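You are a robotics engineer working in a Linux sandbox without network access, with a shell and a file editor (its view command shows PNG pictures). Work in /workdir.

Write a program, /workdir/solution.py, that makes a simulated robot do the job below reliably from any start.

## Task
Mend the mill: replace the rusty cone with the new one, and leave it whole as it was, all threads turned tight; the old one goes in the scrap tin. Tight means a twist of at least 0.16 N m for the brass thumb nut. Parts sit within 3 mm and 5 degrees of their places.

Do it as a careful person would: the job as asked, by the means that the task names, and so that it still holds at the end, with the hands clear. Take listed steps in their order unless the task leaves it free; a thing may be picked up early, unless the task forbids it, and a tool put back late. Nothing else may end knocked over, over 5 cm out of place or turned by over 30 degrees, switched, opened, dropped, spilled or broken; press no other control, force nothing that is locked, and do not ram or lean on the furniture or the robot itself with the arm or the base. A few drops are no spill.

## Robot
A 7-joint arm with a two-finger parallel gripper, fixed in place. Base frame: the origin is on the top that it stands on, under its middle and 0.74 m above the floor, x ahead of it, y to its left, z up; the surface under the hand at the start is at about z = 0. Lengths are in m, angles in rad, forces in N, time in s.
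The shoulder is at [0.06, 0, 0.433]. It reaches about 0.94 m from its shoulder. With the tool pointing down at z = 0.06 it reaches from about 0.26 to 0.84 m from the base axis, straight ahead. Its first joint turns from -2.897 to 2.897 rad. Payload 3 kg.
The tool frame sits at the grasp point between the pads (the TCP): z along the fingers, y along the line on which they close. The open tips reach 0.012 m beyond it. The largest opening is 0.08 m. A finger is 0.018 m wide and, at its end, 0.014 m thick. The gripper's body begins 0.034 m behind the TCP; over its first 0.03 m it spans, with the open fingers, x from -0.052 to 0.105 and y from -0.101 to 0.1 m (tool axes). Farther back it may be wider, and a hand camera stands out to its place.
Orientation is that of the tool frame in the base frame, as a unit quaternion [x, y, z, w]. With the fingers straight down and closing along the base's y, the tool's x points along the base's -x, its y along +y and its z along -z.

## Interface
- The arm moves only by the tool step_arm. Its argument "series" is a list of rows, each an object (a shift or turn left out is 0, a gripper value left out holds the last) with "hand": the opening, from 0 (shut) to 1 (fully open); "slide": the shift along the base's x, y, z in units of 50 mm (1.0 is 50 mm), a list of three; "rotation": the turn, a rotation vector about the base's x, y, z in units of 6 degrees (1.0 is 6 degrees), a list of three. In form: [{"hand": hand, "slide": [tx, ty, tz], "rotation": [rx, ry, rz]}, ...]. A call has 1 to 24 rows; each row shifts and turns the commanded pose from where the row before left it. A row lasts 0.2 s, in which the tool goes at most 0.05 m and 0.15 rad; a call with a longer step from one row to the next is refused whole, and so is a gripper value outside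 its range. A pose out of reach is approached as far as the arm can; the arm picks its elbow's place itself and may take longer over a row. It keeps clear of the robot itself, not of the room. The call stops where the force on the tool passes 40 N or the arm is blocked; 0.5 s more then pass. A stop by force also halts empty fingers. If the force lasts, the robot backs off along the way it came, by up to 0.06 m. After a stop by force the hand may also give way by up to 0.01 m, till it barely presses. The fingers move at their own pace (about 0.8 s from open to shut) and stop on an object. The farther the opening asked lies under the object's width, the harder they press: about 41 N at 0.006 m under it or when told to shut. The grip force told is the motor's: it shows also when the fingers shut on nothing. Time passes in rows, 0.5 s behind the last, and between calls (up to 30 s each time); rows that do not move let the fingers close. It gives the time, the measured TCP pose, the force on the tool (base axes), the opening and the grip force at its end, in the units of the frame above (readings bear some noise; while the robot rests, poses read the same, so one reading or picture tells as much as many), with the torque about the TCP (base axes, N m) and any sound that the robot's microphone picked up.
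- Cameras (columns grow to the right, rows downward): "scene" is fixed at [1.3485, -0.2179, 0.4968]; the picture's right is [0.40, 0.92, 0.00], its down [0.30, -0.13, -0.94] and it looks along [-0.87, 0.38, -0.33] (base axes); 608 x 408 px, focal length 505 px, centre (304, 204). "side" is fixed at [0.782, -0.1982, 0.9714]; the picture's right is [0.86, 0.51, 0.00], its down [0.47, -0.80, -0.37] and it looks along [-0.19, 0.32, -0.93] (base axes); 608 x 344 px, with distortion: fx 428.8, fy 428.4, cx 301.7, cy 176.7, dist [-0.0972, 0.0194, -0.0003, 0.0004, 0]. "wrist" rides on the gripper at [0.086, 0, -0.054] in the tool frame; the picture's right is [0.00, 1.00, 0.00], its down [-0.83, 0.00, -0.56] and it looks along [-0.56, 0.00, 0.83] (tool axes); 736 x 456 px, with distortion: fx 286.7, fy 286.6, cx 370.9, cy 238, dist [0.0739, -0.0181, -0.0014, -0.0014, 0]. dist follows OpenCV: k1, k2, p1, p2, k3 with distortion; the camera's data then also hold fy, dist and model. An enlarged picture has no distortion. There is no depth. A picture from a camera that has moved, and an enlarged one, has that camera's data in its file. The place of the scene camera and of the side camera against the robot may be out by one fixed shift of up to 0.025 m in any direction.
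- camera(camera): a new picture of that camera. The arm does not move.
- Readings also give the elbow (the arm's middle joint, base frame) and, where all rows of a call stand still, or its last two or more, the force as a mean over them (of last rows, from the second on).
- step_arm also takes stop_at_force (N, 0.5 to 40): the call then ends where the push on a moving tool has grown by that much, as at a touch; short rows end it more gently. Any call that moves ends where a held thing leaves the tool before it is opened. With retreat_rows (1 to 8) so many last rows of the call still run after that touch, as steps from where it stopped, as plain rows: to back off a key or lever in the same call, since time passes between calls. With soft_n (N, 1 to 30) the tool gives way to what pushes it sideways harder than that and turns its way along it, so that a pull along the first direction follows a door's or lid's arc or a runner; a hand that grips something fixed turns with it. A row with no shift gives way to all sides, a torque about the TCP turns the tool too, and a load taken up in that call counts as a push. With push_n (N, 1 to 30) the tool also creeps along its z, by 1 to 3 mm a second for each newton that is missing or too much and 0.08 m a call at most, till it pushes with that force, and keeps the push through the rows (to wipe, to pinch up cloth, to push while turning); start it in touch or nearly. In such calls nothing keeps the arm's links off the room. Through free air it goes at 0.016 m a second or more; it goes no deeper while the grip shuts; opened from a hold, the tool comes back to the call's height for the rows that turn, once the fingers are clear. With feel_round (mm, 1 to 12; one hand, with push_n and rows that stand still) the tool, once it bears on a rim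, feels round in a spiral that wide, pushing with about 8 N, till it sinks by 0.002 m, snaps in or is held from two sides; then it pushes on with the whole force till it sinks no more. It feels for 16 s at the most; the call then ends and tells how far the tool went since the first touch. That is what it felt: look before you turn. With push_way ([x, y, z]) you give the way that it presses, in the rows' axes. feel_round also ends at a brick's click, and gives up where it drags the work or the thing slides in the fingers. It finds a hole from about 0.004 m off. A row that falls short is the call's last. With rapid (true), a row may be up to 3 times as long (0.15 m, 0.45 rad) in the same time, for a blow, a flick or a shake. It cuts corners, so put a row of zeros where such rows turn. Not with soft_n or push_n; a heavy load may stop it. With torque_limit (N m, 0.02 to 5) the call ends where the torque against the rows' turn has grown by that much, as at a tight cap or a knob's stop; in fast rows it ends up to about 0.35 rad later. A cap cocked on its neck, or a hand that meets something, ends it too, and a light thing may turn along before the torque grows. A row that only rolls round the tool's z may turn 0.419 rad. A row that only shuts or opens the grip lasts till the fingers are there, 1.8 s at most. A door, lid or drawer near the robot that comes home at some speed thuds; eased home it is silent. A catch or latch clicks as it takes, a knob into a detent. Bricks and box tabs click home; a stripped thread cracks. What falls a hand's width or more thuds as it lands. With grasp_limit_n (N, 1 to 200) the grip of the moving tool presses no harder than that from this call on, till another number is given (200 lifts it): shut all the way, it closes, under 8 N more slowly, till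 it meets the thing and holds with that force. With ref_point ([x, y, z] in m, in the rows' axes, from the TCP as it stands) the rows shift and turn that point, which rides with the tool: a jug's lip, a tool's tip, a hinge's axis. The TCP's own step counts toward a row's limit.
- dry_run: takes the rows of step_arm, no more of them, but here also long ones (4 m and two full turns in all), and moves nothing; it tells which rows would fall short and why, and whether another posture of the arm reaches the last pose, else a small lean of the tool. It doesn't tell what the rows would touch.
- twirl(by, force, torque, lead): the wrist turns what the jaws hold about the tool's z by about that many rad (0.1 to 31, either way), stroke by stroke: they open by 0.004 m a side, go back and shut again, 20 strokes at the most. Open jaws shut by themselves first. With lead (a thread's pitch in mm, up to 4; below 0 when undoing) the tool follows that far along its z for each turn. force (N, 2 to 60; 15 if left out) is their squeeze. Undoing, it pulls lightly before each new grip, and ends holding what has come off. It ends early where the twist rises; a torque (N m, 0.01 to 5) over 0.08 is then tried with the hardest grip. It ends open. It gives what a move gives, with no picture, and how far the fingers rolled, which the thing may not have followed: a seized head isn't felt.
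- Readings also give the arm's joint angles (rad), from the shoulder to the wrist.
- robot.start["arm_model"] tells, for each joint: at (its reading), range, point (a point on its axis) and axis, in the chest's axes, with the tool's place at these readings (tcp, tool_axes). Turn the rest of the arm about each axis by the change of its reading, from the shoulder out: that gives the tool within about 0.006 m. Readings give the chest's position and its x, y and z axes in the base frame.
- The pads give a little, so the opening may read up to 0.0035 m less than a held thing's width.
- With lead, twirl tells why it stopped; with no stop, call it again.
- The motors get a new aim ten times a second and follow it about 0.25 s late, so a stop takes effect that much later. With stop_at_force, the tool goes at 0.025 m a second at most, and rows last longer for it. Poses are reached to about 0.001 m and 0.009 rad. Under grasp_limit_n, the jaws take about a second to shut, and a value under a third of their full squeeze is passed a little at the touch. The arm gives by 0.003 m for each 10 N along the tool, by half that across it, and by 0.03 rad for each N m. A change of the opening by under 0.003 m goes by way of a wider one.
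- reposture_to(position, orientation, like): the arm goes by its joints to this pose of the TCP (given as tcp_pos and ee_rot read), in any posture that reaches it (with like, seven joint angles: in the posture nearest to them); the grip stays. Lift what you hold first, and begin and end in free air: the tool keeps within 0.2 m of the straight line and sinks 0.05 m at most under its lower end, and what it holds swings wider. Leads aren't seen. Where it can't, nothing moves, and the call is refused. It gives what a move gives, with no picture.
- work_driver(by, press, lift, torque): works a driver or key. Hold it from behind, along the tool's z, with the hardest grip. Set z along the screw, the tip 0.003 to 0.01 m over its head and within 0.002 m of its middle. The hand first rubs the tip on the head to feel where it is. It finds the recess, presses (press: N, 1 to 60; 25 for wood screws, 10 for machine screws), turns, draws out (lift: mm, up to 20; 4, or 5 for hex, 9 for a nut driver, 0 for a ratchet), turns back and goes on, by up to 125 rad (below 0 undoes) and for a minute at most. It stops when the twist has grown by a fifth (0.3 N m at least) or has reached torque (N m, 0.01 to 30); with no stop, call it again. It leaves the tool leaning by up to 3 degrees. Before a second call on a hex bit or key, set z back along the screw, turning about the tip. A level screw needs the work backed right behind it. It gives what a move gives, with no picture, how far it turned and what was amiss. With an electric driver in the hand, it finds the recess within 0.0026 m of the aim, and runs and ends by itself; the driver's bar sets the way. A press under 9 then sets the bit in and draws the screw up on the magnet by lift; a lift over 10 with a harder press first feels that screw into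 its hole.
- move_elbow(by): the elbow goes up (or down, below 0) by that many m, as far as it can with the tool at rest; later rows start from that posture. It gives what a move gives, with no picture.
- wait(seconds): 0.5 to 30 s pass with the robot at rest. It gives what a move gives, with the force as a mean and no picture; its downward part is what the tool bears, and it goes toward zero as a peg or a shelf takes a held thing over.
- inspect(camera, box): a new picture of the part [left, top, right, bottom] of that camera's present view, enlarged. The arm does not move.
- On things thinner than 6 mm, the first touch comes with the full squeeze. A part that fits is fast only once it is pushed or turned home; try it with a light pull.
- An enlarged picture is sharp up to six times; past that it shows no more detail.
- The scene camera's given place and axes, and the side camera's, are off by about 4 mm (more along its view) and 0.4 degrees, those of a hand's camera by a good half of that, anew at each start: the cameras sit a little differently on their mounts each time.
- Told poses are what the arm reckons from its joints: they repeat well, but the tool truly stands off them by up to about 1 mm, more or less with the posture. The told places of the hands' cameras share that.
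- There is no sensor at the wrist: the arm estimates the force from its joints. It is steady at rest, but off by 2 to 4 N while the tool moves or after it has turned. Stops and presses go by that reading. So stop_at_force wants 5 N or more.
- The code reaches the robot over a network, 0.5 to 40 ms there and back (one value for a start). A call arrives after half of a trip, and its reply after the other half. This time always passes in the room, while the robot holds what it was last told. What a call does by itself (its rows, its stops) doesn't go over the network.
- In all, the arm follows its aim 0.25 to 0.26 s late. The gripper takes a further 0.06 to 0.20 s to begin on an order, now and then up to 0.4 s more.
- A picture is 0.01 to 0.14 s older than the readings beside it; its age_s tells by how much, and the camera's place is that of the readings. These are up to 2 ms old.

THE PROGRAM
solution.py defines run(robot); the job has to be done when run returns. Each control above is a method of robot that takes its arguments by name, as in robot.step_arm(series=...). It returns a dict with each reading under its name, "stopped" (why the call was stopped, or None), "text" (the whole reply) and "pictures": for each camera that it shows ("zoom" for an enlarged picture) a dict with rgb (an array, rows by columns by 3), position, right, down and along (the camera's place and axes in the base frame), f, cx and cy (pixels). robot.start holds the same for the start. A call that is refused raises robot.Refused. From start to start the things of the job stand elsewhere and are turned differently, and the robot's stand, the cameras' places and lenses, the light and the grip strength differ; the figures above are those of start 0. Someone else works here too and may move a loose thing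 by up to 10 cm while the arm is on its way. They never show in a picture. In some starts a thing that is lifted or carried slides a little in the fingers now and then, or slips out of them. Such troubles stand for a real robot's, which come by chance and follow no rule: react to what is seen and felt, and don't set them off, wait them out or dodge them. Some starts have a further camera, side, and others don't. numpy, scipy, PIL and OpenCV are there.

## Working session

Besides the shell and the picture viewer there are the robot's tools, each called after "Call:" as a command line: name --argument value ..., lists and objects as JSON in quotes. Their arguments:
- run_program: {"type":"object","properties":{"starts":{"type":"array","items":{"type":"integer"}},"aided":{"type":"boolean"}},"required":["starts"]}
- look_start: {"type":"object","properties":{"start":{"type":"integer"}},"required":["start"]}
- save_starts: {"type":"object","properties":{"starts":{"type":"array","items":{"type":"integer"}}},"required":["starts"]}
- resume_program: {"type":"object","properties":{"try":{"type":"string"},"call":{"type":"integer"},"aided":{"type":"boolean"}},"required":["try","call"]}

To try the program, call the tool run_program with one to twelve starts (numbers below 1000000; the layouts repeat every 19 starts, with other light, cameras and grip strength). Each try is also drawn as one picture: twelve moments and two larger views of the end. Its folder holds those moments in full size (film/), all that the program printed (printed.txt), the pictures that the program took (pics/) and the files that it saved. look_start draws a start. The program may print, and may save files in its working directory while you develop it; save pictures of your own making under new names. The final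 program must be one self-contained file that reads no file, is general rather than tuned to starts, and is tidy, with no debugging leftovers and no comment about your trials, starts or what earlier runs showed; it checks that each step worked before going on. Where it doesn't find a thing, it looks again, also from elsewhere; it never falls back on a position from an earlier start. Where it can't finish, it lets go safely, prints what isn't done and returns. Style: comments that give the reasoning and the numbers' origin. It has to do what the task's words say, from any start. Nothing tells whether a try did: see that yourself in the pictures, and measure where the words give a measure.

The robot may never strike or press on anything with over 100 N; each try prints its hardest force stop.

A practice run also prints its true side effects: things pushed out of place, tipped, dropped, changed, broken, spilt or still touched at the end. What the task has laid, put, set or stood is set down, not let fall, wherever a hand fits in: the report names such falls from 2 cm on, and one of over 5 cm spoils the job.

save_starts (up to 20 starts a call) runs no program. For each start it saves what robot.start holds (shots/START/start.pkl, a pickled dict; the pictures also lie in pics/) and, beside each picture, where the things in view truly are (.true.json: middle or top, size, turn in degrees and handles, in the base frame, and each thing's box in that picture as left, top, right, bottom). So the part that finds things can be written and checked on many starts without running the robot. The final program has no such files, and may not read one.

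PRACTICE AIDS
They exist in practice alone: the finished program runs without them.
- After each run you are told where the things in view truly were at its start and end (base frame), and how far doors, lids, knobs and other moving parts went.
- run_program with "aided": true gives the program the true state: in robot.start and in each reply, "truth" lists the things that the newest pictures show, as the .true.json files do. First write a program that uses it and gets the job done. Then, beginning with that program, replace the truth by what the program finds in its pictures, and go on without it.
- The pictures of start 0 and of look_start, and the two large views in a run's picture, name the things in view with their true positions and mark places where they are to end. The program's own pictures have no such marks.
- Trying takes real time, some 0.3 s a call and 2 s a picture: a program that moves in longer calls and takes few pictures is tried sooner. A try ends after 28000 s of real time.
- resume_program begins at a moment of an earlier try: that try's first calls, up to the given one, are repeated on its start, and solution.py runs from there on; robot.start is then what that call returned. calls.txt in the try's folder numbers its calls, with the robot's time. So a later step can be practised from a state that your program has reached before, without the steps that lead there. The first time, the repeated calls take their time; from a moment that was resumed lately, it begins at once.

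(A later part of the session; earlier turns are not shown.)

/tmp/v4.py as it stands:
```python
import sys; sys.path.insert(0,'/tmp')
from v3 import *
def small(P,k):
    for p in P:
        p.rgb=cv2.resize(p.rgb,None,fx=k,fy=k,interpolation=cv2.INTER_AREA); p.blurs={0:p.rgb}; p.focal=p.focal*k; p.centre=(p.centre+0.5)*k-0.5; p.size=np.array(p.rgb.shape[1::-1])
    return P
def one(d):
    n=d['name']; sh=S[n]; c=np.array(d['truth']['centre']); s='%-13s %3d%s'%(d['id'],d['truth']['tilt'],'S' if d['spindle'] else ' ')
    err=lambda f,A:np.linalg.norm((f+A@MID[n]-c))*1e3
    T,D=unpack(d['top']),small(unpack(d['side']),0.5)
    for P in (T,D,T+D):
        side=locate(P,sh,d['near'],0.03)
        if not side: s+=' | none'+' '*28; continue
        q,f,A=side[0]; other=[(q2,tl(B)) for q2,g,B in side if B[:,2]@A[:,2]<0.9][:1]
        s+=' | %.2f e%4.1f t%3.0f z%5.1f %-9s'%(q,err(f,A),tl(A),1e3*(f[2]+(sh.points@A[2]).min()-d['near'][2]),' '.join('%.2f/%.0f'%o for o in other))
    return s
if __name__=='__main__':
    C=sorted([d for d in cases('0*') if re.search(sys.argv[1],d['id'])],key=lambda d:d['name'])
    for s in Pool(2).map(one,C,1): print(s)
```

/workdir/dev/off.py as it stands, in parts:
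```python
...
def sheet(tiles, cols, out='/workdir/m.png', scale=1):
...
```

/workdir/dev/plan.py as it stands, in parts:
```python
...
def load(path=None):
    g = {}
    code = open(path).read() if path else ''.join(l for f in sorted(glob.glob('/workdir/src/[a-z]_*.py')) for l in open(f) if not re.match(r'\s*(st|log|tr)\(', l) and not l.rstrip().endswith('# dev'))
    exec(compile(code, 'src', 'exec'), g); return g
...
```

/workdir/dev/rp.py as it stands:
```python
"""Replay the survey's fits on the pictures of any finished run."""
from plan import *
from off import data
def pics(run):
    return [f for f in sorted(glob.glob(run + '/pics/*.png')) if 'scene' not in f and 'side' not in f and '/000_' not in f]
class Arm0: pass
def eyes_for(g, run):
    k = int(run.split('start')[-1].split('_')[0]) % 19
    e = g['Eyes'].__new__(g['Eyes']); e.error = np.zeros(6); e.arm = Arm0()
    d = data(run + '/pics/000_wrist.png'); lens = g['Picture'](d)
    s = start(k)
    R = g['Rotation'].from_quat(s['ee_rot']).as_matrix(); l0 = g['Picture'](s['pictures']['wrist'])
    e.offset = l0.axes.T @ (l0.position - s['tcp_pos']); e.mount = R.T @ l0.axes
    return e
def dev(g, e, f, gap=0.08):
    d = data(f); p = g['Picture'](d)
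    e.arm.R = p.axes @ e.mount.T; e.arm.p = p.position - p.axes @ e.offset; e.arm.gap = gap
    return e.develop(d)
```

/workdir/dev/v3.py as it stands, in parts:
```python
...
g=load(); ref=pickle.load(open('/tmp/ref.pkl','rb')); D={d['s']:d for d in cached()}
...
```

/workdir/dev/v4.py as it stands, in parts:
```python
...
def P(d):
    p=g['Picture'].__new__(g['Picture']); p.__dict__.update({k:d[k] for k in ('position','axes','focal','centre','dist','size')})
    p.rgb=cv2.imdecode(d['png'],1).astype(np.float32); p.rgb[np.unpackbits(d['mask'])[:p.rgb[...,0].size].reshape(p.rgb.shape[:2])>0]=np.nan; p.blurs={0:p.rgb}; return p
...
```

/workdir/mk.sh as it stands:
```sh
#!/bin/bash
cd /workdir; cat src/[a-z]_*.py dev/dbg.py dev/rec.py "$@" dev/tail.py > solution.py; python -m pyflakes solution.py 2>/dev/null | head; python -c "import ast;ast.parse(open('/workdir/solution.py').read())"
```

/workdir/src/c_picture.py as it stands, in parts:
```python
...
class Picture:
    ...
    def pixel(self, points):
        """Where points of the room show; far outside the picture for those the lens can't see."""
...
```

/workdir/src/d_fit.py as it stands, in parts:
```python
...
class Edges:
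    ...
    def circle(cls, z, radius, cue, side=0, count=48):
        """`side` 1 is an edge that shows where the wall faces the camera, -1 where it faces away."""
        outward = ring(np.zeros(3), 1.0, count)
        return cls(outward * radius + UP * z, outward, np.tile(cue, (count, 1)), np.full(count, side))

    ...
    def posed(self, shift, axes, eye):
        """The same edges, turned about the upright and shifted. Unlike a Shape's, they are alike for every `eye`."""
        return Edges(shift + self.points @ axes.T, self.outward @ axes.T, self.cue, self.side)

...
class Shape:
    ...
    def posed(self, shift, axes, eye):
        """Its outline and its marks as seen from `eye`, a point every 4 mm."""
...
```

```bash
cd /workdir && ls runs | tail -20; ls runs/081_start8006 | head; cat runs/081_start8006/printed.txt | tail -20; sed -n 100,135p runs/081_start8006/calls.txt | cut -c1-220; wc -l runs/081_start8006/calls.txt; cat dev/mkres.py; cat dev/eres.py | cut -c1-200 | head -60
```

```text
066_start7011
066_start7012
067_start5307
067_start5308
067_start7001
067_start7010
067_start7012
081_start8001
081_start8002
081_start8003
081_start8004
081_start8005
081_start8006
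081_start8007
081_start8008
081_start8009
081_start8010
081_start8011
081_start8012
082_start8002
calls.txt
film
film.png
pics
printed.txt
solution.py
the crank slipped out of the fingers
looking for the crank
looking for the crank
looking for the crank
looking for the crank
looking for the crank
Stopped: the crank was not found in a pose in which it can be taken. Not done: taking off the nut, the crank, the lid and the hopper; putting the rusty cone in the tin; fitting the new cone, the hopper, the lid and the crank; screwing the nut on; tightening the nut.
100 161.3 s step_arm
101 164.8 s step_arm
102 170.1 s step_arm
103 173.7 s step_arm
104 174.4 s step_arm
105 175.3 s step_arm
106 178.2 s step_arm
107 179.4 s step_arm
108 181.9 s step_arm
109 183.1 s step_arm
110 184.6 s step_arm
111 185.7 s step_arm
112 187.4 s step_arm
113 187.4 s inspect
114 189.8 s step_arm
115 189.8 s inspect
116 192.2 s step_arm
117 192.2 s inspect
118 197.0 s step_arm
119 197.7 s step_arm
120 198.6 s step_arm
121 201.6 s step_arm
122 202.7 s step_arm
123 203.8 s step_arm
124 211.4 s step_arm
125 213.7 s step_arm
126 213.7 s inspect
127 216.9 s step_arm
128 216.9 s inspect
129 221.8 s step_arm
130 221.9 s inspect
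131 230.5 s step_arm
132 231.2 s step_arm
133 233.0 s step_arm
134 233.0 s inspect
135 235.3 s step_arm
781 runs/081_start8006/calls.txt
"""mkres.py RUN 'python body' -> dev/eres.py: rebuilds the survey of a finished run for a resumed try."""
from rp import *
import zlib, base64, json, os
def survey(run, g):
    e=eyes_for(g,run); fs=pics(run); k=int(re.search(r'start(\d+)',run)[1])%19; at=g['at']
    d=pickle.load(open(SURV[k],'rb')); mill=at(d['mill'],0)
    views=[dev(g,e,f) for f in fs[4:7]]
    ax=e.calibrate(views,at(mill,0.174),at(mill,0.134))
    j=g['Job'](Fake(k)); j.mill=j.body.foot=at(ax,0); j.mill_yaw=d['yaw']
    for p,(f,y) in zip(j.parts,d['parts']): p.foot,p.yaw=f,y
    for p in j.parts[:5]: p.foot=j.mill+g['UP']*p.seat
    j.body.foot=j.mill
    tin,new=j.tin.foot,j.new.foot; j.tin.foot=j.new.foot=None
    j.table=g['Table'](j.mill,j.blanked([dev(g,e,f) for f in fs[7:10]])); j.tin.foot,j.new.foot=tin,new; j.table.update([j.tin,j.new])
    near=[f for f in fs[10:22] if 'zoom' in f and abs(json.load(open(f.replace('.png','.json')))['position'][2]-0.269)<0.006][:3]
    ax=e.calibrate(views+[dev(g,e,f,0.05) for f in near],at(ax,0.174),at(ax,0.134)); j.mill=j.body.foot=at(ax,0)
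    for p in j.parts[:5]: p.foot=j.mill+g['UP']*p.seat
    j.eyes=e
    return j
if __name__=='__main__':
    j=survey('/workdir/runs/'+sys.argv[1],load())
    d=dict(mill=j.mill,tmill=j.table.mill,yaw=j.mill_yaw,error=j.eyes.error,table={k:getattr(j.table,k) for k in('bare','top','floor')},parts=[(p.foot,p.yaw) for p in j.parts])
    body=''.join('    '+l+'\n' for l in sys.argv[2].strip('\n').split('\n'))
    open('/workdir/dev/eres.py','w').write('''
import zlib, base64
def _run0(robot):
    d = pickle.loads(zlib.decompress(base64.b85decode(%r)))
    j = Job(robot); a = j.arm; j.mill, j.mill_yaw, j.eyes.error, j.tight = d['mill'], d['yaw'], d['error'], 0.174
    t = j.table = Table.__new__(Table); t.mill = d['tmill']; t.cells = grid(t.mill, t.REACH, t.STEP); t.distance = np.linalg.norm(t.cells - t.mill, axis=-1)
    t.__dict__.update(d['table']); t.update([])
    for p, (f, y) in zip(j.parts, d['parts']): p.foot, p.yaw = f, y
    def put(p, x, y, z, yaw): p.foot, p.yaw = np.array([x, y, z]) - (0.035 * heading(deg(yaw)) if p is j.crank else 0), deg(yaw)
''' % base64.b85encode(zlib.compress(pickle.dumps(d))).decode() + body)

import zlib, base64
def _run0(robot):
    d = pickle.loads(zlib.decompress(base64.b85decode('c%1Fs-D@1z8OQM%y+jcy0R<XFDTL(02trItZW1sISV=LNqJkVso3;c=mYEb;a@VW0DlSe)Bw1l|k?7<PDD6!`uZr8;6eoo=#Vr&Uhcq^*gyf=_Q2K)JLP>X5lCzQb<(xBf&hz5m_d-akIkV4a
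    j = Job(robot); a = j.arm; j.mill, j.mill_yaw, j.eyes.error, j.tight = d['mill'], d['yaw'], d['error'], 0.174
    t = j.table = Table.__new__(Table); t.mill = d['tmill']; t.cells = grid(t.mill, t.REACH, t.STEP); t.distance = np.linalg.norm(t.cells - t.mill, axis=-1)
    t.__dict__.update(d['table']); t.update([])
    for p, (f, y) in zip(j.parts, d['parts']): p.foot, p.yaw = f, y
    def put(p, x, y, z, yaw): p.foot, p.yaw = np.array([x, y, z]) - (0.035 * heading(deg(yaw)) if p is j.crank else 0), deg(yaw)
    put(j.nut, 0.409, 0.283, 0, -44); put(j.crank, 0.494, 0.622, 0, 45); put(j.lid, 0.524, 0.377, 0, 39); j.hopper.foot = None
    print(a.p, a.gap)
    j.find(j.hopper, lambda: j.pick(j.hopper, j.hopper.grip.lean), Hold(j.hopper, deg(45)).foot(a.p, a.yaw))
    print("held"); j.carry(j.hopper, j.park); j.stand_clear()
```

```bash
cd /workdir && cat dev/dbg.py dev/rec.py dev/tail.py dev/v4.py
```

```text
import pickle, time, traceback
np.set_printoptions(precision=4, suppress=True, linewidth=170)
_log = open('log.txt', 'w')
def log(*a):
    print(*a, file=_log, flush=True)
TRUTH = {}
def note(reply):
    for t in reply.get('truth', []): TRUTH[t['name']] = t
def tr(arm, *names):
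    for t in arm.reply.get('truth', []):
        if any(n in t['name'] for n in names): log('   TRUE', t['name'], t.get('centre'), t['yaw'], t.get('tilt'), t.get('foot_top_z'))
def tru(arm, name):
    return TRUTH.get(name)
def st(arm, tag=''):
    r = arm.reply
    log('%-10s' % tag, arm.p, 'yaw %.1f' % np.degrees(arm.yaw), 'F', r['ft_force'], 'gap', r['finger_gap'], 'q', np.round(arm.q, 1), 't', r['clock'], (r['stopped'] or '')[:60])
_old_read = Arm.read
_seen = {}
def _read(self, reply):
    _old_read(self, reply); note(reply)
    if reply.get('stopped') and 'changed by' not in reply['stopped'] and 'torque' not in reply['stopped'] and 'it sank' not in reply['stopped']:
        log('   STOP', reply['stopped'][:150], '| tcp', self.p, 't', reply['clock'], 'gap', self.gap, 'in', ' '.join(f.name for f in traceback.extract_stack()[-8:-1]))
    h = str(getattr(self.holding, 'name', self.holding))
    for t in reply.get('truth', []):
        if 'centre' not in t and 'top' not in t: continue
        c = np.array(t.get('centre', t.get('top'))); n = t['name']; yaw = t['yaw']; tilt = t.get('tilt', 0)
        held = bool(self.holding) and n.endswith(h)
        if held:
            c = self.R.T @ (c - self.p); yaw = np.degrees(wrap(deg(yaw) - np.arctan2(-self.R[0, 1], self.R[1, 1])))
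        old = _seen.get(n)
        if old is None or old[0] != held:
            _seen[n] = (held, c, yaw, tilt)
            if old is not None: log('   #', n, 'HELD' if held else 'free', np.round(c, 4), 'yaw %.0f tilt %s' % (yaw, tilt), 't', reply['clock'])
        elif np.linalg.norm(c - old[1]) > 0.0022 or (abs(wrap(deg(yaw - old[2]))) > deg(4) and 'nut' not in n) or abs(tilt - old[3]) > 3:
            log('   #', n, 'SLID' if held else 'MOVED', np.round(c, 4), 'by', np.round(c - old[1], 4), 'yaw %.0f tilt %s' % (yaw, tilt), 't', reply['clock'], 'tcp', self.p, 'gap', self.gap)
            _seen[n] = (held, c, yaw, tilt)
    return reply
Arm.read = _read


# records every check / slide with the truth
REC = []
NAMES = {'nut': 'brass thumb nut', 'crank': 'mill crank', 'lid': 'hopper lid', 'hopper': 'brass hopper', 'rusty cone': 'rusty cone', 'new cone': 'new cone', 'tin': 'scrap'}
_develop = Eyes.develop
def _dev(self, data):
    self.last = data; return _develop(self, data)
Eyes.develop = _dev
class _R:
    def __init__(self, r): self.r = r; self.n = 0
    def __getattr__(self, k):
        v = getattr(self.r, k)
        if k in ('camera', 'inspect'):
            def f(**kw):
                r = v(**kw); note(r); self.n += 1; return r
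            return f
        return v
def _rec(self, kind, part, **kw):
    d = dict(self.last); d['rgb'] = cv2.imencode('.png', np.asarray(d['rgb']))[1]
    REC.append(dict(kind=kind, name=part.name, data=d, p=self.arm.p, R=self.arm.R, gap=self.arm.gap, error=self.error, offset=self.offset, truth=TRUTH.get(NAMES[part.name]), all=dict(TRUTH), **kw))
    pickle.dump(REC, open('rec.pkl', 'wb'))
def true_foot(part):
    t = TRUTH.get(NAMES[part.name])
    if t is None: return None, None
    c = np.array(t.get('centre', t.get('top')), float); y = deg(t['yaw'])
    if part.name == 'crank': c = c - 0.035 * heading(y)
    return c, y
_check = Eyes.check
def _chk(self, part, span):
    foot, yaw = part.foot, part.yaw
    ok = _check(self, part, span); f, y, share = part.foot, part.yaw, self.share
    _rec(self, 'check', part, foot=foot, yaw=yaw, span=span, out=(f, y, share))
    c, ty = true_foot(part)
    if c is None:
        log('  check', part.name, 'moved', np.round((f - foot)[:2] * 1e3, 1), 'share %.2f' % share); return ok
    e = (f - c)[:2]; ey = np.degrees(wrap(y - ty, 2 * np.pi / part.turns)) if part.turns else 0
    log('  check', part.name, 'moved', np.round((f - foot)[:2] * 1e3, 1), 'err', np.round(e * 1e3, 1), 'yaw err %.1f share %.2f' % (ey, share))
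    return ok
Eyes.check = _chk
def _wrap(name):
    f = getattr(Job, name)
    def g(self, *a, **k):
        r = f(self, *a, **k)
        log(name, *[getattr(v, 'name', '') for v in a], '->', [f[0][:2] for f in r] if isinstance(r, list) else r, 't', self.arm.reply['clock'], 'real %.0f' % (time.time() - _T0)); return r
    setattr(Job, name, g)
_T0 = time.time()
for _n in 'find_mill calibrate survey standing pick rescue shove parking_place set_down tin_place mount unscrew screw_on'.split(): _wrap(_n)
_run0 = run
def run(robot):
    note(robot.start); _run0(_R(robot))
CHEAT = False
_survey = Job.survey
def _sv(self):
    _survey(self); pickle.dump(dict(table=self.table.__dict__, mill=self.mill, yaw=self.mill_yaw, parts=[(p.foot, p.yaw) for p in self.parts]), open('survey.pkl', 'wb'))
Job.survey = _sv

LOC = []
_locate = locate
def locate(pictures, shape, centre, reach, sink):
    t0 = time.time(); r = _locate(pictures, shape, centre, reach, sink)
    name = [k for k, v in globals().items() if v is shape][0]
    LOC.append(dict(shape=name, centre=centre, reach=reach, out=r, truth=dict(TRUTH), pics=[dict(png=cv2.imencode('.png', np.nan_to_num(p.rgb).astype(np.uint8))[1], mask=np.packbits(np.isnan(p.rgb[..., 0])), **{k: getattr(p, k) for k in ('position', 'axes', 'focal', 'centre', 'dist', 'size')}) for p in pictures]))
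    pickle.dump(LOC, open('loc.pkl', 'wb')); log('   locate', name, reach, [round(x[0], 2) for x in r[:3]], 'in %.1f s' % (time.time() - t0)); return r


_run = run
def run(robot):
    t0 = time.time()
    try:
        _run(robot)
    except Exception:
        log(traceback.format_exc()); print('CRASH', traceback.format_exc().strip().split('\n')[-1])
    log('real', time.time() - t0)
from rp import *
L=pickle.load(open(sys.argv[1]+'/loc.pkl','rb')); g=load()
def P(d):
    p=g['Picture'].__new__(g['Picture']); p.__dict__.update({k:d[k] for k in ('position','axes','focal','centre','dist','size')})
    p.rgb=cv2.imdecode(d['png'],1).astype(np.float32); p.rgb[np.unpackbits(d['mask'])[:p.rgb[...,0].size].reshape(p.rgb.shape[:2])>0]=np.nan; p.blurs={0:p.rgb}; return p
if __name__=='__main__':
  tiles=[]
  for i in map(int,sys.argv[2:]):
    l=L[i]; print(i,l['shape'],l['centre'],l['reach'],[(round(s,2),f,round(np.degrees(np.arccos(a[2,2])))) for s,f,a in l['out'][:4]])
    for d in l['pics'][-3:]:
        p=P(d); im=np.nan_to_num(p.rgb).astype(np.uint8).copy()
        for (s,f,a),c in zip(l['out'][:1],[(255,0,255)]):
            o=g[l['shape']].posed(f*0,a,p.position-f)
            for q in p.pixel(f+o.points): cv2.circle(im,tuple(np.round(q).astype(int).tolist()),2,c,-1)
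        tiles.append(im)
  sheet(tiles,3,scale=0.6)
```

View /workdir/runs/081_start8006/film.png

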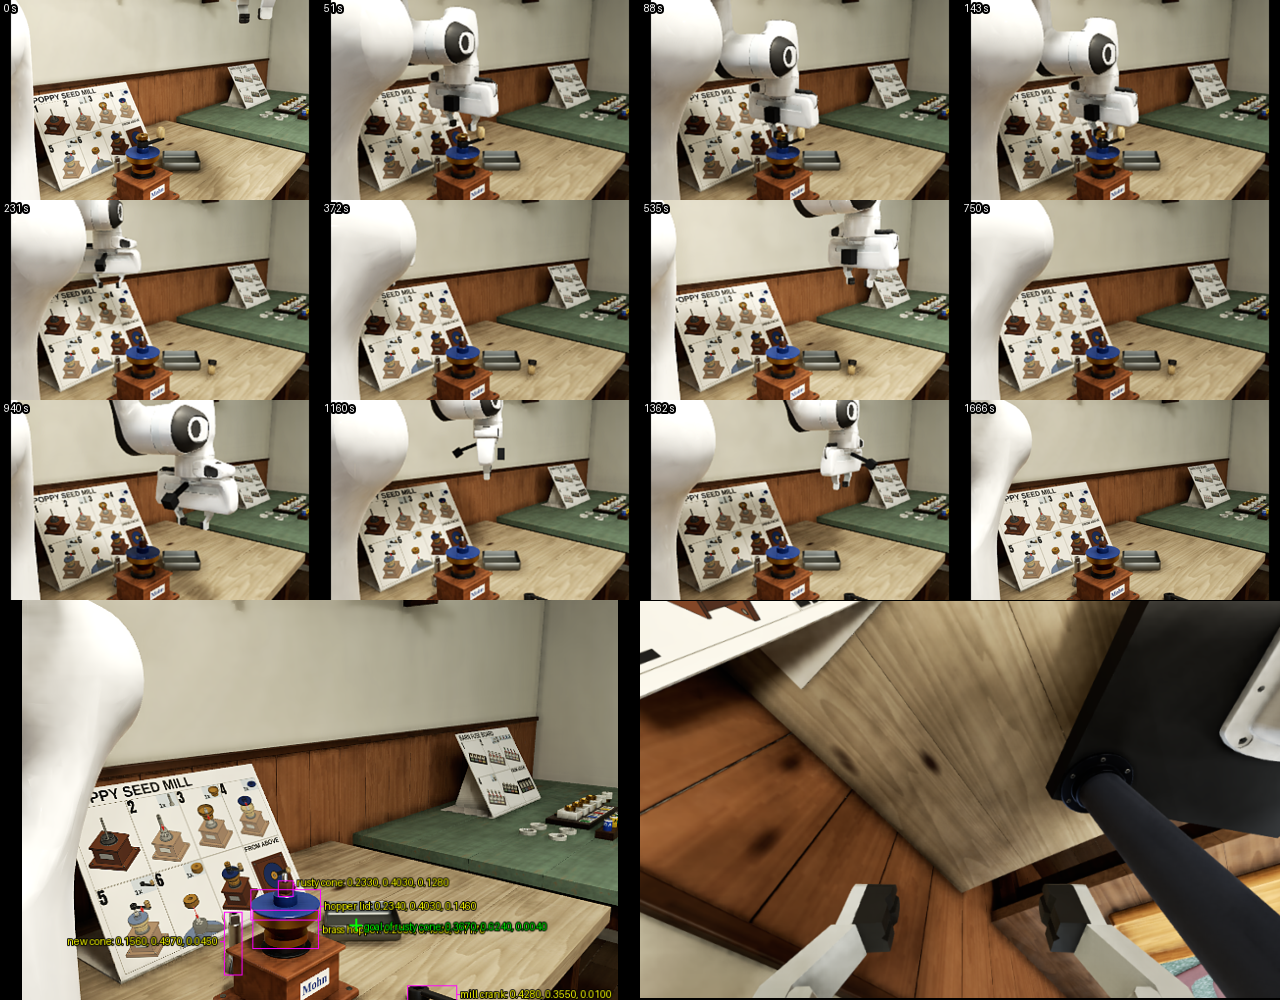

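```bash
cd /workdir && cp dev/eres.py dev/eres8002.py && cd dev && python mkres.py 081_start8006 '
put(j.nut, 0.068, 0.373, 0, 54); j.crank.foot = None
print(a.p, a.gap, a.yaw)
j.find(j.crank, lambda: j.pick(j.crank, 0.0), Hold(j.crank, 0).foot(a.p, a.yaw))
print("held"); j.carry(j.crank, j.park); j.stand_clear()' && cp eres.py eres8006.py && cd .. && ./mk.sh dev/eres8006.py && ls runs/081_start8006/pics | head -30; sed -n 85,112p runs/081_start8006/calls.txt
```

```text
000_scene.json
000_scene.png
000_side.json
000_side.png
000_wrist.json
000_wrist.png
001_wrist.json
001_wrist.png
004_wrist.json
004_wrist.png
007_wrist.json
007_wrist.png
009_wrist.json
009_wrist.png
014_zoom.json
014_zoom.png
017_zoom.json
017_zoom.png
019_zoom.json
019_zoom.png
023_wrist.json
023_wrist.png
025_wrist.json
025_wrist.png
027_wrist.json
027_wrist.png
031_zoom.json
031_zoom.png
034_zoom.json
034_zoom.png
85 133.9 s step_arm
86 135.3 s step_arm
87 138.1 s step_arm
88 138.8 s step_arm
89 140.1 s step_arm
90 142.8 s step_arm
91 143.8 s step_arm
92 145.0 s step_arm
93 147.5 s step_arm
94 149.2 s step_arm
95 151.1 s step_arm
96 153.2 s step_arm
97 158.4 s step_arm
98 159.6 s step_arm
99 160.4 s step_arm
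100 161.3 s step_arm
101 164.8 s step_arm
102 170.1 s step_arm
103 173.7 s step_arm
104 174.4 s step_arm
105 175.3 s step_arm
106 178.2 s step_arm
107 179.4 s step_arm
108 181.9 s step_arm
109 183.1 s step_arm
110 184.6 s step_arm
111 185.7 s step_arm
112 187.4 s step_arm
```

Call:
resume_program --try "081_start8006" --call 109 --aided true

```text
start 8006: the program ran to its end; ended at 1666 s after 667 calls; force stops 0; side effects: none; picture: runs/083_start8006/film.png
truly, at the start (base frame, m): new cone middle [0.156, 0.497, 0.045], turned -72.0 degrees; brass hopper middle [0.233, 0.403, 0.117], turned 45.0 degrees; hopper lid middle [0.233, 0.403, 0.146], turned 45.0 degrees; mill crank middle [0.258, 0.428, 0.176], turned 45.0 degrees; brass thumb nut middle [0.233, 0.403, 0.182], turned 45.0 degrees; scrap top [0.367, 0.623, 0.004], turned 176.0 degrees
truly, at the end (base frame, m): new cone middle [0.156, 0.497, 0.045], turned -72.0 degrees; brass hopper middle [0.233, 0.403, 0.117], turned 45.0 degrees; hopper lid middle [0.234, 0.403, 0.146], turned 45.0 degrees; mill crank middle [0.398, 0.323, 0.01], turned -92.0 degrees; brass thumb nut middle [0.068, 0.373, 0.008], turned 54.0 degrees; rusty cone middle [0.234, 0.403, 0.128], turned 47.0 degrees; scrap top [0.367, 0.624, 0.004], turned 177.0 degrees; poppy mill leaflet middle [0.064, 0.68, 0.133], turned 48.0 degrees
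[0.2328 0.4021 0.2449] 0.0454 0.7858900806478145
looking for the crank
looking for the crank
looking for the crank
looking for the crank
looking for the crank
looking for the crank
looking for the crank
CRASH <run_path>.Trouble: the crank was not found in a pose in which it can be taken
```

```bash
cd /workdir && cut -c1-230 runs/083_start8006/log.txt | head -150; wc -l runs/083_start8006/log.txt
```

```text
   pose crank [0.2334 0.4027 0.157 ] tilt 0
   TRUE mill crank [0.468, 0.573, 0.01] -106.0 163 [-0.023, 0.043]
   best yaw crank [0.043 2.374]
width      [0.2334 0.4025 0.171 ] yaw 136.0 F [0.8, -0.3, 0.8] gap 0.013 q [ 1.   0.2  0.1  2.6 -0.1  0.3 -1.1] t 204.1 
pick crank  -> False t 205.2 real 166
   locate CRANK_SHAPE 0.15 [np.float64(0.53), np.float64(0.44), np.float64(0.42)] in 6.1 s
   locate CRANK_SHAPE 0.03 [np.float64(0.47), np.float64(0.43), np.float64(0.4)] in 4.7 s
   close look crank [0.3802 0.5534 0.    ] [np.float64(0.47), np.float64(0.43), np.float64(0.4)]
   locate CRANK_SHAPE 0.15 [np.float64(0.57), np.float64(0.53), np.float64(0.45)] in 6.0 s
   locate CRANK_SHAPE 0.03 [np.float64(0.45), np.float64(0.42), np.float64(0.4)] in 5.0 s
   close look crank [0.0351 0.5255 0.    ] [np.float64(0.45), np.float64(0.42), np.float64(0.4)]
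   locate CRANK_SHAPE 0.15 [np.float64(0.66), np.float64(0.52), np.float64(0.51)] in 6.0 s
   locate CRANK_SHAPE 0.03 [np.float64(0.38), np.float64(0.32), np.float64(0.3)] in 4.6 s
   close look crank [0.2195 0.2755 0.    ] [np.float64(0.38), np.float64(0.32), np.float64(0.3)]
   locate CRANK_SHAPE 0.03 [np.float64(0.29), np.float64(0.28), np.float64(0.23)] in 4.7 s
   close look crank [0.1819 0.223  0.    ] [np.float64(0.29), np.float64(0.28), np.float64(0.23)]
   locate CRANK_SHAPE 0.15 [np.float64(0.55), np.float64(0.49), np.float64(0.44)] in 5.2 s
   locate CRANK_SHAPE 0.03 [np.float64(0.44), np.float64(0.44), np.float64(0.4)] in 5.0 s
   close look crank [0.0197 0.506  0.    ] [np.float64(0.44), np.float64(0.44), np.float64(0.4)]
   locate CRANK_SHAPE 0.03 [np.float64(0.48), np.float64(0.33), np.float64(0.25)] in 5.4 s
   close look crank [0.1059 0.4086 0.    ] [np.float64(0.48), np.float64(0.33), np.float64(0.25)]
   locate CRANK_SHAPE 0.15 [np.float64(0.46), np.float64(0.4), np.float64(0.39)] in 6.6 s
   locate CRANK_SHAPE 0.15 [np.float64(0.56), np.float64(0.56), np.float64(0.53)] in 6.3 s
   locate CRANK_SHAPE 0.03 [np.float64(0.5), np.float64(0.47), np.float64(0.45)] in 4.9 s
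   close look crank [0.4417 0.6181 0.    ] [np.float64(0.5), np.float64(0.47), np.float64(0.45)]
   locate CRANK_SHAPE 0.03 [np.float64(0.53), np.float64(0.5), np.float64(0.45)] in 5.0 s
   close look crank [0.4102 0.6035 0.004 ] [np.float64(0.53), np.float64(0.5), np.float64(0.45)]
   locate CRANK_SHAPE 0.03 [np.float64(0.47), np.float64(0.46), np.float64(0.45)] in 5.4 s
   close look crank [0.4126 0.6467 0.004 ] [np.float64(0.47), np.float64(0.46), np.float64(0.45)]
   locate CRANK_SHAPE 0.15 [np.float64(0.74), np.float64(0.61), np.float64(0.54)] in 6.5 s
   locate CRANK_SHAPE 0.03 [np.float64(0.5), np.float64(0.48), np.float64(0.47)] in 4.9 s
   close look crank [0.4612 0.5597 0.    ] [np.float64(0.5), np.float64(0.48), np.float64(0.47)]
   locate CRANK_SHAPE 0.03 [np.float64(0.42), np.float64(0.39), np.float64(0.32)] in 5.0 s
   close look crank [0.3305 0.4744 0.    ] [np.float64(0.42), np.float64(0.39), np.float64(0.32)]
   locate CRANK_SHAPE 0.15 [np.float64(0.49), np.float64(0.37), np.float64(0.37)] in 5.9 s
   locate CRANK_SHAPE 0.03 [np.float64(0.36), np.float64(0.35), np.float64(0.33)] in 4.3 s
   close look crank [0.0355 0.287  0.    ] [np.float64(0.36), np.float64(0.35), np.float64(0.33)]
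   locate CRANK_SHAPE 0.15 [np.float64(0.56), np.float64(0.54), np.float64(0.47)] in 6.2 s
   locate CRANK_SHAPE 0.03 [np.float64(0.46), np.float64(0.45), np.float64(0.36)] in 4.5 s
   close look crank [0.3389 0.685  0.    ] [np.float64(0.46), np.float64(0.45), np.float64(0.36)]
   locate CRANK_SHAPE 0.03 [np.float64(0.45), np.float64(0.41), np.float64(0.38)] in 4.5 s
   close look crank [0.3155 0.6595 0.    ] [np.float64(0.45), np.float64(0.41), np.float64(0.38)]
   locate CRANK_SHAPE 0.15 [np.float64(0.72), np.float64(0.66), np.float64(0.63)] in 5.1 s
   locate CRANK_SHAPE 0.03 [np.float64(0.58), np.float64(0.56), np.float64(0.53)] in 4.2 s
   close look crank [0.3893 0.6877 0.    ] [np.float64(0.58), np.float64(0.56), np.float64(0.53)]
   pose crank [0.4199 0.6681 0.0248] tilt 86
   TRUE mill crank [0.468, 0.573, 0.01] -106.0 163 [-0.023, 0.043]
   askew crank yaw, lean, last [265.8514   0.      57.5   ] [0.3502 0.6976 0.02  ] [-0.0171 -0.0717  0.0251]
   best yaw crank []
   best yaw crank []
   best yaw crank []
   best yaw crank []
   best yaw crank [0.024 2.979]
   best yaw crank []
   best yaw crank []
   best yaw crank []
   best yaw crank [0.025 2.979]
   best yaw crank [0.028 2.979]
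parking_place   -> (array([0.3684, 0.3577, 0.    ]), np.float64(1.4983899438756074)) t 694.3 real 620
width      [0.3501 0.6976 0.0195] yaw 265.9 F [-0.2, 1.0, -0.1] gap 0.0 q [ 1.1  1.4  0.1  0.9 -0.1  0.8 -3.4] t 723.4 
rescue crank   -> True t 724.7 real 638
   locate CRANK_SHAPE 0.15 [np.float64(0.57), np.float64(0.55), np.float64(0.54)] in 4.3 s
   locate CRANK_SHAPE 0.03 [np.float64(0.6), np.float64(0.53), np.float64(0.44)] in 3.7 s
   close look crank [0.4582 0.5719 0.    ] [np.float64(0.6), np.float64(0.53), np.float64(0.44)]
   pose crank [ 0.4766  0.61   -0.0003] tilt 8
   TRUE mill crank [0.468, 0.573, 0.01] -106.0 163 [-0.023, 0.043]
   askew crank yaw, lean, last [-31.0352   2.5     -5.    ] [0.4523 0.5416 0.0219] [ 0.0115 -0.0711  0.024 ]
   best yaw crank []
   best yaw crank []
   best yaw crank []
   best yaw crank []
   best yaw crank []
   best yaw crank []
   best yaw crank [0.027 1.711]
   best yaw crank []
   best yaw crank [0.027 1.711]
   best yaw crank []
   best yaw crank [0.027 1.711]
   best yaw crank [0.02  2.234]
   best yaw crank []
   best yaw crank []
   best yaw crank [0.025 2.234]
   best yaw crank []
   best yaw crank []
   best yaw crank []
   best yaw crank [0.038 1.711]
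parking_place   -> (array([0.3984, 0.3577, 0.    ]), np.float64(-0.018067445118607584)) t 765.8 real 671
   # mill crank MOVED [0.466 0.572 0.01 ] by [-0.002 -0.001  0.   ] yaw -106 tilt 163 t 781.1 tcp [0.4525 0.543  0.0441] gap 0.0461
touched    [0.4525 0.543  0.0441] yaw -31.3 F [0.7, -0.2, 0.4] gap 0.0461 q [ 1.   1.  -0.1  1.6  0.2  0.6  1.3] t 781.1 stopped in row 6: the force on the tool changed by as much a
rescue crank   -> True t 781.1 real 677
   locate CRANK_SHAPE 0.15 [np.float64(0.67), np.float64(0.59), np.float64(0.57)] in 4.3 s
   locate CRANK_SHAPE 0.03 [np.float64(0.62), np.float64(0.41), np.float64(0.34)] in 61.8 s
   close look crank [0.4665 0.5709 0.    ] [np.float64(0.62), np.float64(0.41), np.float64(0.34)]
   pose crank [0.4755 0.6029 0.0046] tilt 23
   TRUE mill crank [0.466, 0.571, 0.01] -106.0 163 [-0.023, 0.043]
rescue crank   -> False t 817.0 real 769
   shove crank [0.45   0.6372 0.0275] [0.4694 0.5595 0.0275] [175.6098  25.    ]
   # mill crank MOVED [0.483 0.536 0.01 ] by [ 0.017 -0.036  0.   ] yaw -111 tilt 161 t 852.9 tcp [0.4705 0.5603 0.0273] gap 0.0
shoved     [0.4705 0.5603 0.0273] yaw 175.6 F [-2.6, 1.3, -0.2] gap 0.0 q [ 1.2  1.1 -0.2  1.6 -0.5  0.4 -1.5] t 852.9 
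shove crank   -> True t 852.9 real 793
   # mill crank MOVED [0.481 0.537 0.01 ] by [-0.002  0.001  0.   ] yaw -115 tilt 163 t 856.2 tcp [0.4702 0.56   0.2457] gap 0.0
   locate CRANK_SHAPE 0.15 [np.float64(0.62), np.float64(0.59), np.float64(0.57)] in 6.8 s
   locate CRANK_SHAPE 0.03 [np.float64(0.54), np.float64(0.26)] in 5.6 s
   close look crank [0.4757 0.5391 0.    ] [np.float64(0.54), np.float64(0.26)]
   pose crank [0.4932 0.5674 0.0076] tilt 22
   TRUE mill crank [0.481, 0.537, 0.01] -115.0 163 [-0.023, 0.043]
   askew crank yaw, lean, last [ 71.5766   0.     -22.5   ] [0.4949 0.5725 0.0205] [-0.      0.      0.0155]
   best yaw crank [0.021 1.651]
   best yaw crank [0.023 1.651]
   best yaw crank [0.023 1.651]
   best yaw crank [0.023 1.651]
   best yaw crank [0.02  2.175]
   best yaw crank [0.032 1.651]
   best yaw crank [0.026 2.175]
   best yaw crank [0.034 1.651]
parking_place   -> (array([0.3984, 0.3577, 0.    ]), np.float64(1.7728462859689602)) t 891.3 real 830
   best yaw crank [0.021 1.651]
   best yaw crank [0.023 1.651]
   best yaw crank [0.023 1.651]
   best yaw crank [0.023 1.651]
   best yaw crank [0.02  2.175]
   best yaw crank [0.032 1.651]
   best yaw crank [0.026 2.175]
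   best yaw crank [0.034 1.651]
parking_place   -> (array([0.3984, 0.3577, 0.    ]), np.float64(1.7728462859689602)) t 911.3 real 840
   # mill crank HELD [0.0389 0.0025 0.0108] yaw 173 tilt 164 t 916.3
   # mill crank SLID [0.0386 0.0033 0.0111] by [-0.0002  0.0008  0.0003] yaw 174 tilt 174 t 920.1 tcp [0.3988 0.3587 0.2787] gap 0.0288
   # mill crank SLID [0.0385 0.0047 0.0039] by [-0.0001  0.0015 -0.0071] yaw 173 tilt 176 t 924.4 tcp [0.3988 0.3584 0.0352] gap 0.0285
   # mill crank SLID [ 0.0368  0.0069 -0.0032] by [-0.0017  0.0022 -0.0072] yaw 168 tilt 164 t 928.2 tcp [0.3987 0.358  0.0209] gap 0.0285
   # mill crank free [0.398 0.323 0.01 ] yaw -92 tilt 163 t 931.1
set_down    -> True t 931.1 real 854
rescue crank   -> True t 933.4 real 855
   best yaw crank [0.034 1.649]
  check crank moved [-0.1  2. ] err [-0.8  2. ] yaw err -0.9 share 0.57
  check crank moved [0. 0.] err [-0.8  2. ] yaw err -0.9 share 0.44
pick crank  -> False t 942.0 real 860
   locate CRANK_SHAPE 0.15 [np.float64(0.68), np.float64(0.53), np.float64(0.5)] in 6.7 s
   locate CRANK_SHAPE 0.03 [np.float64(0.52), np.float64(0.34), np.float64(0.33)] in 5.7 s
   close look crank [0.3945 0.3248 0.    ] [np.float64(0.52), np.float64(0.34), np.float64(0.33)]
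   locate CRANK_SHAPE 0.03 [np.float64(0.52), np.float64(0.32), np.float64(0.29)] in 5.4 s
   close look crank [0.3943 0.3243 0.    ] [np.float64(0.52), np.float64(0.32), np.float64(0.29)]
   locate CRANK_SHAPE 0.15 [np.float64(0.53), np.float64(0.5), np.float64(0.46)] in 6.7 s
   locate CRANK_SHAPE 0.03 [np.float64(0.53), np.float64(0.52), np.float64(0.44)] in 5.6 s
   close look crank [0.3182 0.6124 0.004 ] [np.float64(0.53), np.float64(0.52), np.float64(0.44)]
   pose crank [0.3056 0.5909 0.0172] tilt 88
   TRUE mill crank [0.398, 0.323, 0.01] -92.0 163 [-0.023, 0.043]
   askew crank yaw, lean, last [-3.5705  0.     60.    ] [0.2862 0.6642 0.0177] [-0.0116  0.072   0.028 ]
   best yaw crank [0.044 2.039]
parking_place   -> (array([0.4134, 0.3727, 0.    ]), np.float64(0.46128126995722263)) t 1044.2 real 944
width      [0.2861 0.6648 0.0179] yaw -3.6 F [-1.0, -1.4, -0.5] gap 0.0 q [ 1.4  1.2 -0.2  1.4  0.4  0.7  1.1] t 1065.4 
232 runs/083_start8006/log.txt
```

```bash
cd /workdir && cat dev/rp.py; cd dev && python - <<'E'
import pickle,numpy as np
L=pickle.load(open('../runs/083_start8006/loc.pkl','rb'))
for i,l in enumerate(L):
    t=l['truth'].get('mill crank')
    d=np.linalg.norm(np.array(t['centre'])[:2]-l['centre'][:2])
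    if d<l['reach']+0.02: print(i,l['reach'],np.round(l['centre'],3),t['centre'],t['yaw'],t.get('tilt'),[(round(s,2),round(np.degrees(np.arccos(a[2,2])))) for s,f,a in l['out'][:5]])
print(t)
E
```

```text
"""Replay the survey's fits on the pictures of any finished run."""
from plan import *
from off import data
def pics(run):
    return [f for f in sorted(glob.glob(run + '/pics/*.png')) if 'scene' not in f and 'side' not in f and '/000_' not in f]
class Arm0: pass
def eyes_for(g, run):
    k = int(run.split('start')[-1].split('_')[0]) % 19
    e = g['Eyes'].__new__(g['Eyes']); e.error = np.zeros(6); e.arm = Arm0()
    d = data(run + '/pics/000_wrist.png'); lens = g['Picture'](d)
    s = start(k)
    R = g['Rotation'].from_quat(s['ee_rot']).as_matrix(); l0 = g['Picture'](s['pictures']['wrist'])
    e.offset = l0.axes.T @ (l0.position - s['tcp_pos']); e.mount = R.T @ l0.axes
    return e
def dev(g, e, f, gap=0.08):
    d = data(f); p = g['Picture'](d)
    e.arm.R = p.axes @ e.mount.T; e.arm.p = p.position - p.axes @ e.offset; e.arm.gap = gap
    return e.develop(d)
11 0.15 [0.333 0.575 0.   ] [0.468, 0.573, 0.01] -106.0 163 [(np.float64(0.56), 97), (np.float64(0.56), 84), (np.float64(0.53), 84), (np.float64(0.49), 92), (np.float64(0.45), 19)]
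16 0.03 [0.461 0.56  0.   ] [0.468, 0.573, 0.01] -106.0 163 [(np.float64(0.5), 22), (np.float64(0.48), 8), (np.float64(0.47), 160), (np.float64(0.41), 18), (np.float64(0.37), 93)]
23 0.15 [0.533 0.575 0.   ] [0.468, 0.573, 0.01] -106.0 163 [(np.float64(0.72), 86), (np.float64(0.66), 15), (np.float64(0.63), 24), (np.float64(0.62), 6), (np.float64(0.58), 25)]
26 0.03 [0.458 0.572 0.   ] [0.468, 0.573, 0.01] -106.0 163 [(np.float64(0.6), 8), (np.float64(0.53), 24), (np.float64(0.44), 19), (np.float64(0.43), 92), (np.float64(0.43), 105)]
27 0.15 [0.452 0.543 0.   ] [0.466, 0.571, 0.01] -106.0 163 [(np.float64(0.67), 23), (np.float64(0.59), 9), (np.float64(0.57), 84), (np.float64(0.55), 82), (np.float64(0.51), 82)]
28 0.03 [0.467 0.571 0.   ] [0.466, 0.571, 0.01] -106.0 163 [(np.float64(0.62), 23), (np.float64(0.41), 24), (np.float64(0.34), 86), (np.float64(0.33), 166), (np.float64(0.3), 92)]
29 0.15 [0.469 0.56  0.   ] [0.481, 0.537, 0.01] -115.0 163 [(np.float64(0.62), 27), (np.float64(0.59), 82), (np.float64(0.57), 80), (np.float64(0.51), 11), (np.float64(0.49), 7)]
30 0.03 [0.476 0.539 0.   ] [0.481, 0.537, 0.01] -115.0 163 [(np.float64(0.54), 22), (np.float64(0.26), 90)]
31 0.15 [0.398 0.36  0.   ] [0.398, 0.323, 0.01] -92.0 163 [(np.float64(0.68), 26), (np.float64(0.53), 168), (np.float64(0.5), 22), (np.float64(0.47), 26), (np.float64(0.43), 4)]
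32 0.03 [0.395 0.325 0.   ] [0.398, 0.323, 0.01] -92.0 163 [(np.float64(0.52), 26), (np.float64(0.34), 80), (np.float64(0.33), 88), (np.float64(0.32), 15), (np.float64(0.29), 31)]
33 0.03 [0.394 0.324 0.   ] [0.398, 0.323, 0.01] -92.0 163 [(np.float64(0.52), 27), (np.float64(0.32), 92), (np.float64(0.29), 30), (np.float64(0.27), 164), (np.float64(0.21), 89)]
47 0.03 [0.4   0.329 0.   ] [0.398, 0.323, 0.01] -92.0 163 [(np.float64(0.51), 3), (np.float64(0.46), 80), (np.float64(0.45), 24), (np.float64(0.4), 20), (np.float64(0.38), 167)]
51 0.15 [0.347 0.474 0.   ] [0.398, 0.323, 0.01] -92.0 163 [(np.float64(0.65), 9), (np.float64(0.62), 7), (np.float64(0.62), 94), (np.float64(0.61), 86), (np.float64(0.6), 35)]
52 0.03 [0.397 0.322 0.   ] [0.398, 0.323, 0.01] -92.0 163 [(np.float64(0.41), 5), (np.float64(0.36), 92), (np.float64(0.35), 33), (np.float64(0.32), 20), (np.float64(0.31), 85)]
58 0.15 [0.447 0.301 0.   ] [0.398, 0.323, 0.01] -92.0 163 [(np.float64(0.67), 25), (np.float64(0.56), 175), (np.float64(0.49), 164), (np.float64(0.46), 62), (np.float64(0.46), 95)]
60 0.15 [0.247 0.301 0.   ] [0.398, 0.323, 0.01] -92.0 163 [(np.float64(0.49), 1), (np.float64(0.47), 13), (np.float64(0.45), 27), (np.float64(0.42), 108), (np.float64(0.42), 81)]
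{'name': 'mill crank', 'centre': [0.398, 0.323, 0.01], 'size': [0.099, 0.03, 0.038], 'yaw': -92.0, 'tilt': 163, 'foot_top_z': [-0.023, 0.043]}
```

```bash
cd /workdir/dev && cat > v5.py <<'E'
"""v5.py RUNDIR idx...: best fit (magenta) and the true pose (green) on the last three pictures."""
from v4 import *
def true_pose(g, t, shape):
    """pose of an upside-down or upright part from the truth (tilt about its own y for the crank)."""
    out=[]
    for s in (1,-1):
        ax=g['turn'](g['UP']*np.radians(t['yaw']))
        tilt=np.radians(t.get('tilt',0))
        if tilt>np.pi/2: ax=ax@g['turn']([np.pi,0,0])@g['turn']([0,s*(np.pi-tilt),0])
        else: ax=ax@g['turn']([0,s*tilt,0])
        mid=np.array([0.0345,0,0.019]) if shape=='CRANK_SHAPE' else g['UP']*t['size'][2]/2
        f=np.array(t['centre'])-ax@mid
        out.append((abs(f[2]+(g[shape].points@ax[2]).min()),f,ax))
    return min(out,key=lambda o:o[0])[1:]
NM={'CRANK_SHAPE':'mill crank','HOPPER_SHAPE':'brass hopper','LID_SHAPE':'hopper lid','NUT_SHAPE':'brass thumb nut'}
if __name__=='__main__':
  tiles=[]
  for i in map(int,sys.argv[2:]):
    l=L[i]; tf,ta=true_pose(g,l['truth'][NM[l['shape']]],l['shape'])
    ps=[P(d) for d in l['pics']]
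    r=g['refine'](ps,g[l['shape']],tf,ta); print(i,'true refine',round(r[0],2),r[1]-tf,np.degrees(np.arccos(r[2][2,2])))
    for p in ps[-3:]:
        im=np.nan_to_num(p.rgb).astype(np.uint8).copy()
        for (f,a),c in zip([l['out'][0][1:],(tf,ta)],[(255,0,255),(0,255,0)]):
            o=g[l['shape']].posed(f*0,a,p.position-f)
            for q in p.pixel(f+o.points): cv2.circle(im,tuple(np.round(q).astype(int).tolist()),2,c,-1)
        c=p.pixel(tf+ta@g[l['shape']].middle).astype(int); x,y=np.clip(c[0]-150,0,436),np.clip(c[1]-110,0,236)
        tiles.append(im[y:y+220,x:x+300])
  sheet(tiles,3,scale=1.4)
E
python v5.py ../runs/083_start8006 16 28 32
```

```text
16 true refine 0.84 [ 0.0005 -0.0006  0.0006] 163.7197760199963
28 true refine 0.85 [ 0.0009 -0.0005  0.0007] 163.95955279913773
32 true refine 0.81 [-0.0016 -0.0004  0.0004] 163.98222996935183
```

View /workdir/m.png

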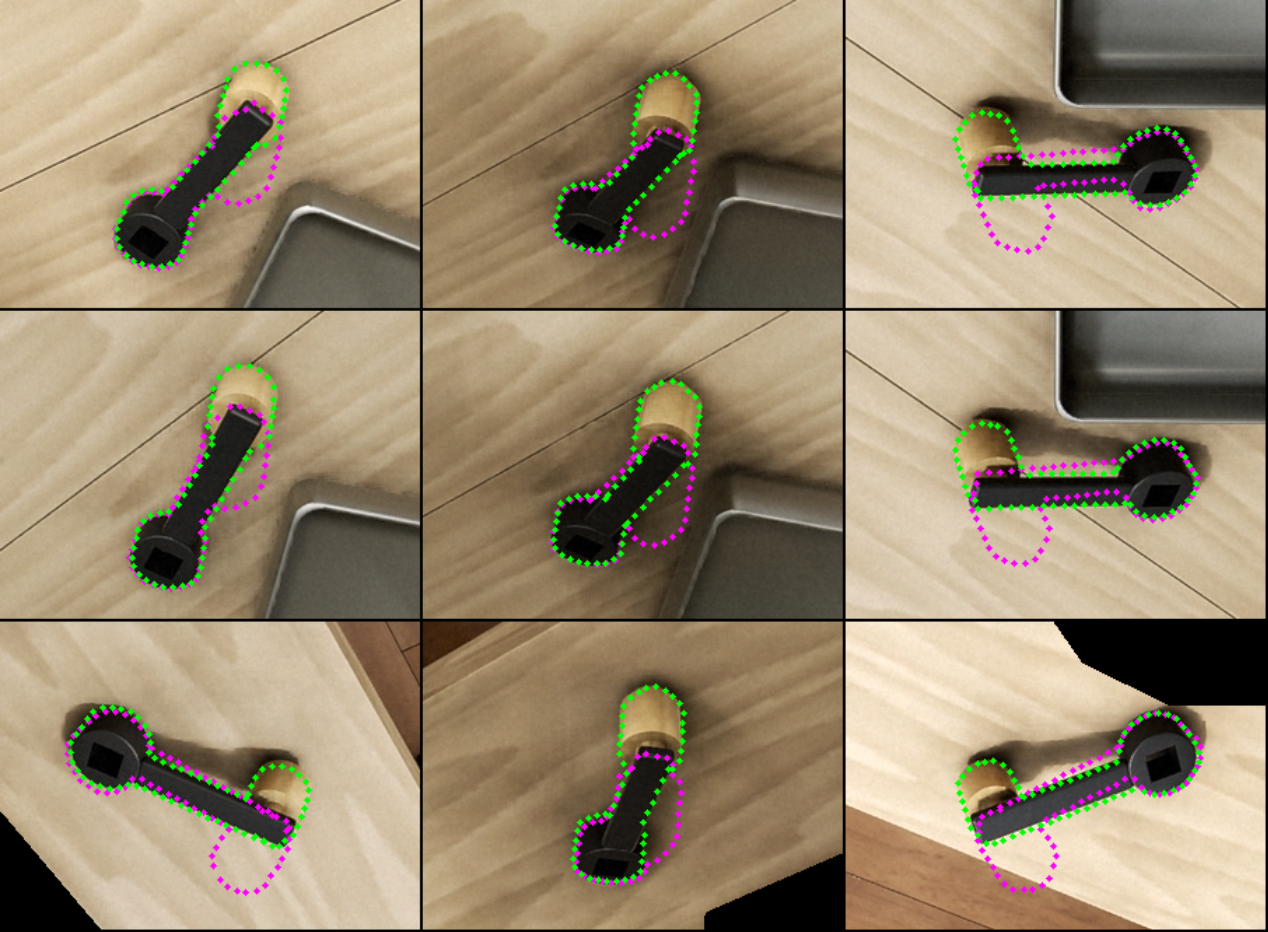

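```bash
cd /workdir/dev && python - <<'E'
import sys; sys.argv=['x','../runs/082_start8002']
from v5 import *
for i,l in enumerate(L):
    t=l['truth'].get('brass hopper')
    d=np.linalg.norm(np.array(t['centre'])[:2]-l['centre'][:2])
    if d<l['reach']+0.02: print(i,l['reach'],np.round(l['centre'],3),t['centre'],t['yaw'],t.get('tilt'),[(round(float(s),2),round(np.degrees(np.arccos(a[2,2])))) for s,f,a in l['out'][:5]])
E
```

```text
0 0.15 [0.409 0.492 0.   ] [0.486, 0.426, 0.029] 110.0 173 [(0.4, 162), (0.36, 45), (0.31, 52), (0.31, 63), (0.27, 6)]
2 0.15 [0.509 0.319 0.   ] [0.486, 0.426, 0.029] 110.0 173 [(0.58, 176), (0.29, 68), (0.29, 25), (0.25, 63), (0.18, 48)]
3 0.03 [0.486 0.424 0.   ] [0.486, 0.426, 0.029] 110.0 173 [(0.28, 8), (0.27, 24), (0.26, 17), (0.26, 40), (0.24, 68)]
8 0.15 [0.609 0.492 0.   ] [0.486, 0.426, 0.029] 110.0 173 [(0.82, 168), (0.32, 55), (0.25, 60), (0.2, 28), (0.19, 16)]
```

```bash
cd /workdir/dev && python - <<'E'
import sys; sys.argv=['x','../runs/082_start8002']
from v5 import *
l=L[3]; ps=[P(d) for d in l['pics']]; S=g['HOPPER_SHAPE']
for k in (2,8):
    s,f,a=L[k]['out'][0]
    r=g['refine'](ps,S,f,a); print(k,round(r[0],2),r[1],np.degrees(np.arccos(r[2][2,2])),'lowest',r[1][2]+(S.points@r[2][2]).min())
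f,a=r[1:]
tiles=[]
for p in ps:
    im=np.nan_to_num(p.rgb).astype(np.uint8).copy()
    o=S.posed(f*0,a,p.position-f)
    for q in p.pixel(f+o.points): cv2.circle(im,tuple(np.round(q).astype(int).tolist()),1,(0,255,0),-1)
    for rad in (0.03,0.0205):
      for q in p.pixel(f+g['ring'](np.zeros(3),rad)@a.T): cv2.circle(im,tuple(np.round(q).astype(int).tolist()),1,(255,0,255),-1)
    c=p.pixel(f+a@S.middle).astype(int); x,y=np.clip(c[0]-150,0,436),np.clip(c[1]-110,0,236)
    tiles.append(im[y:y+220,x:x+300])
sheet(tiles,3,scale=1.4)
E
```

```text
2 0.68 [0.4846 0.4268 0.0531] 174.22237114892093 lowest 0.0019495410176497835
8 0.69 [0.4847 0.4267 0.0531] 174.55159401275276 lowest 0.002171154627147752
```

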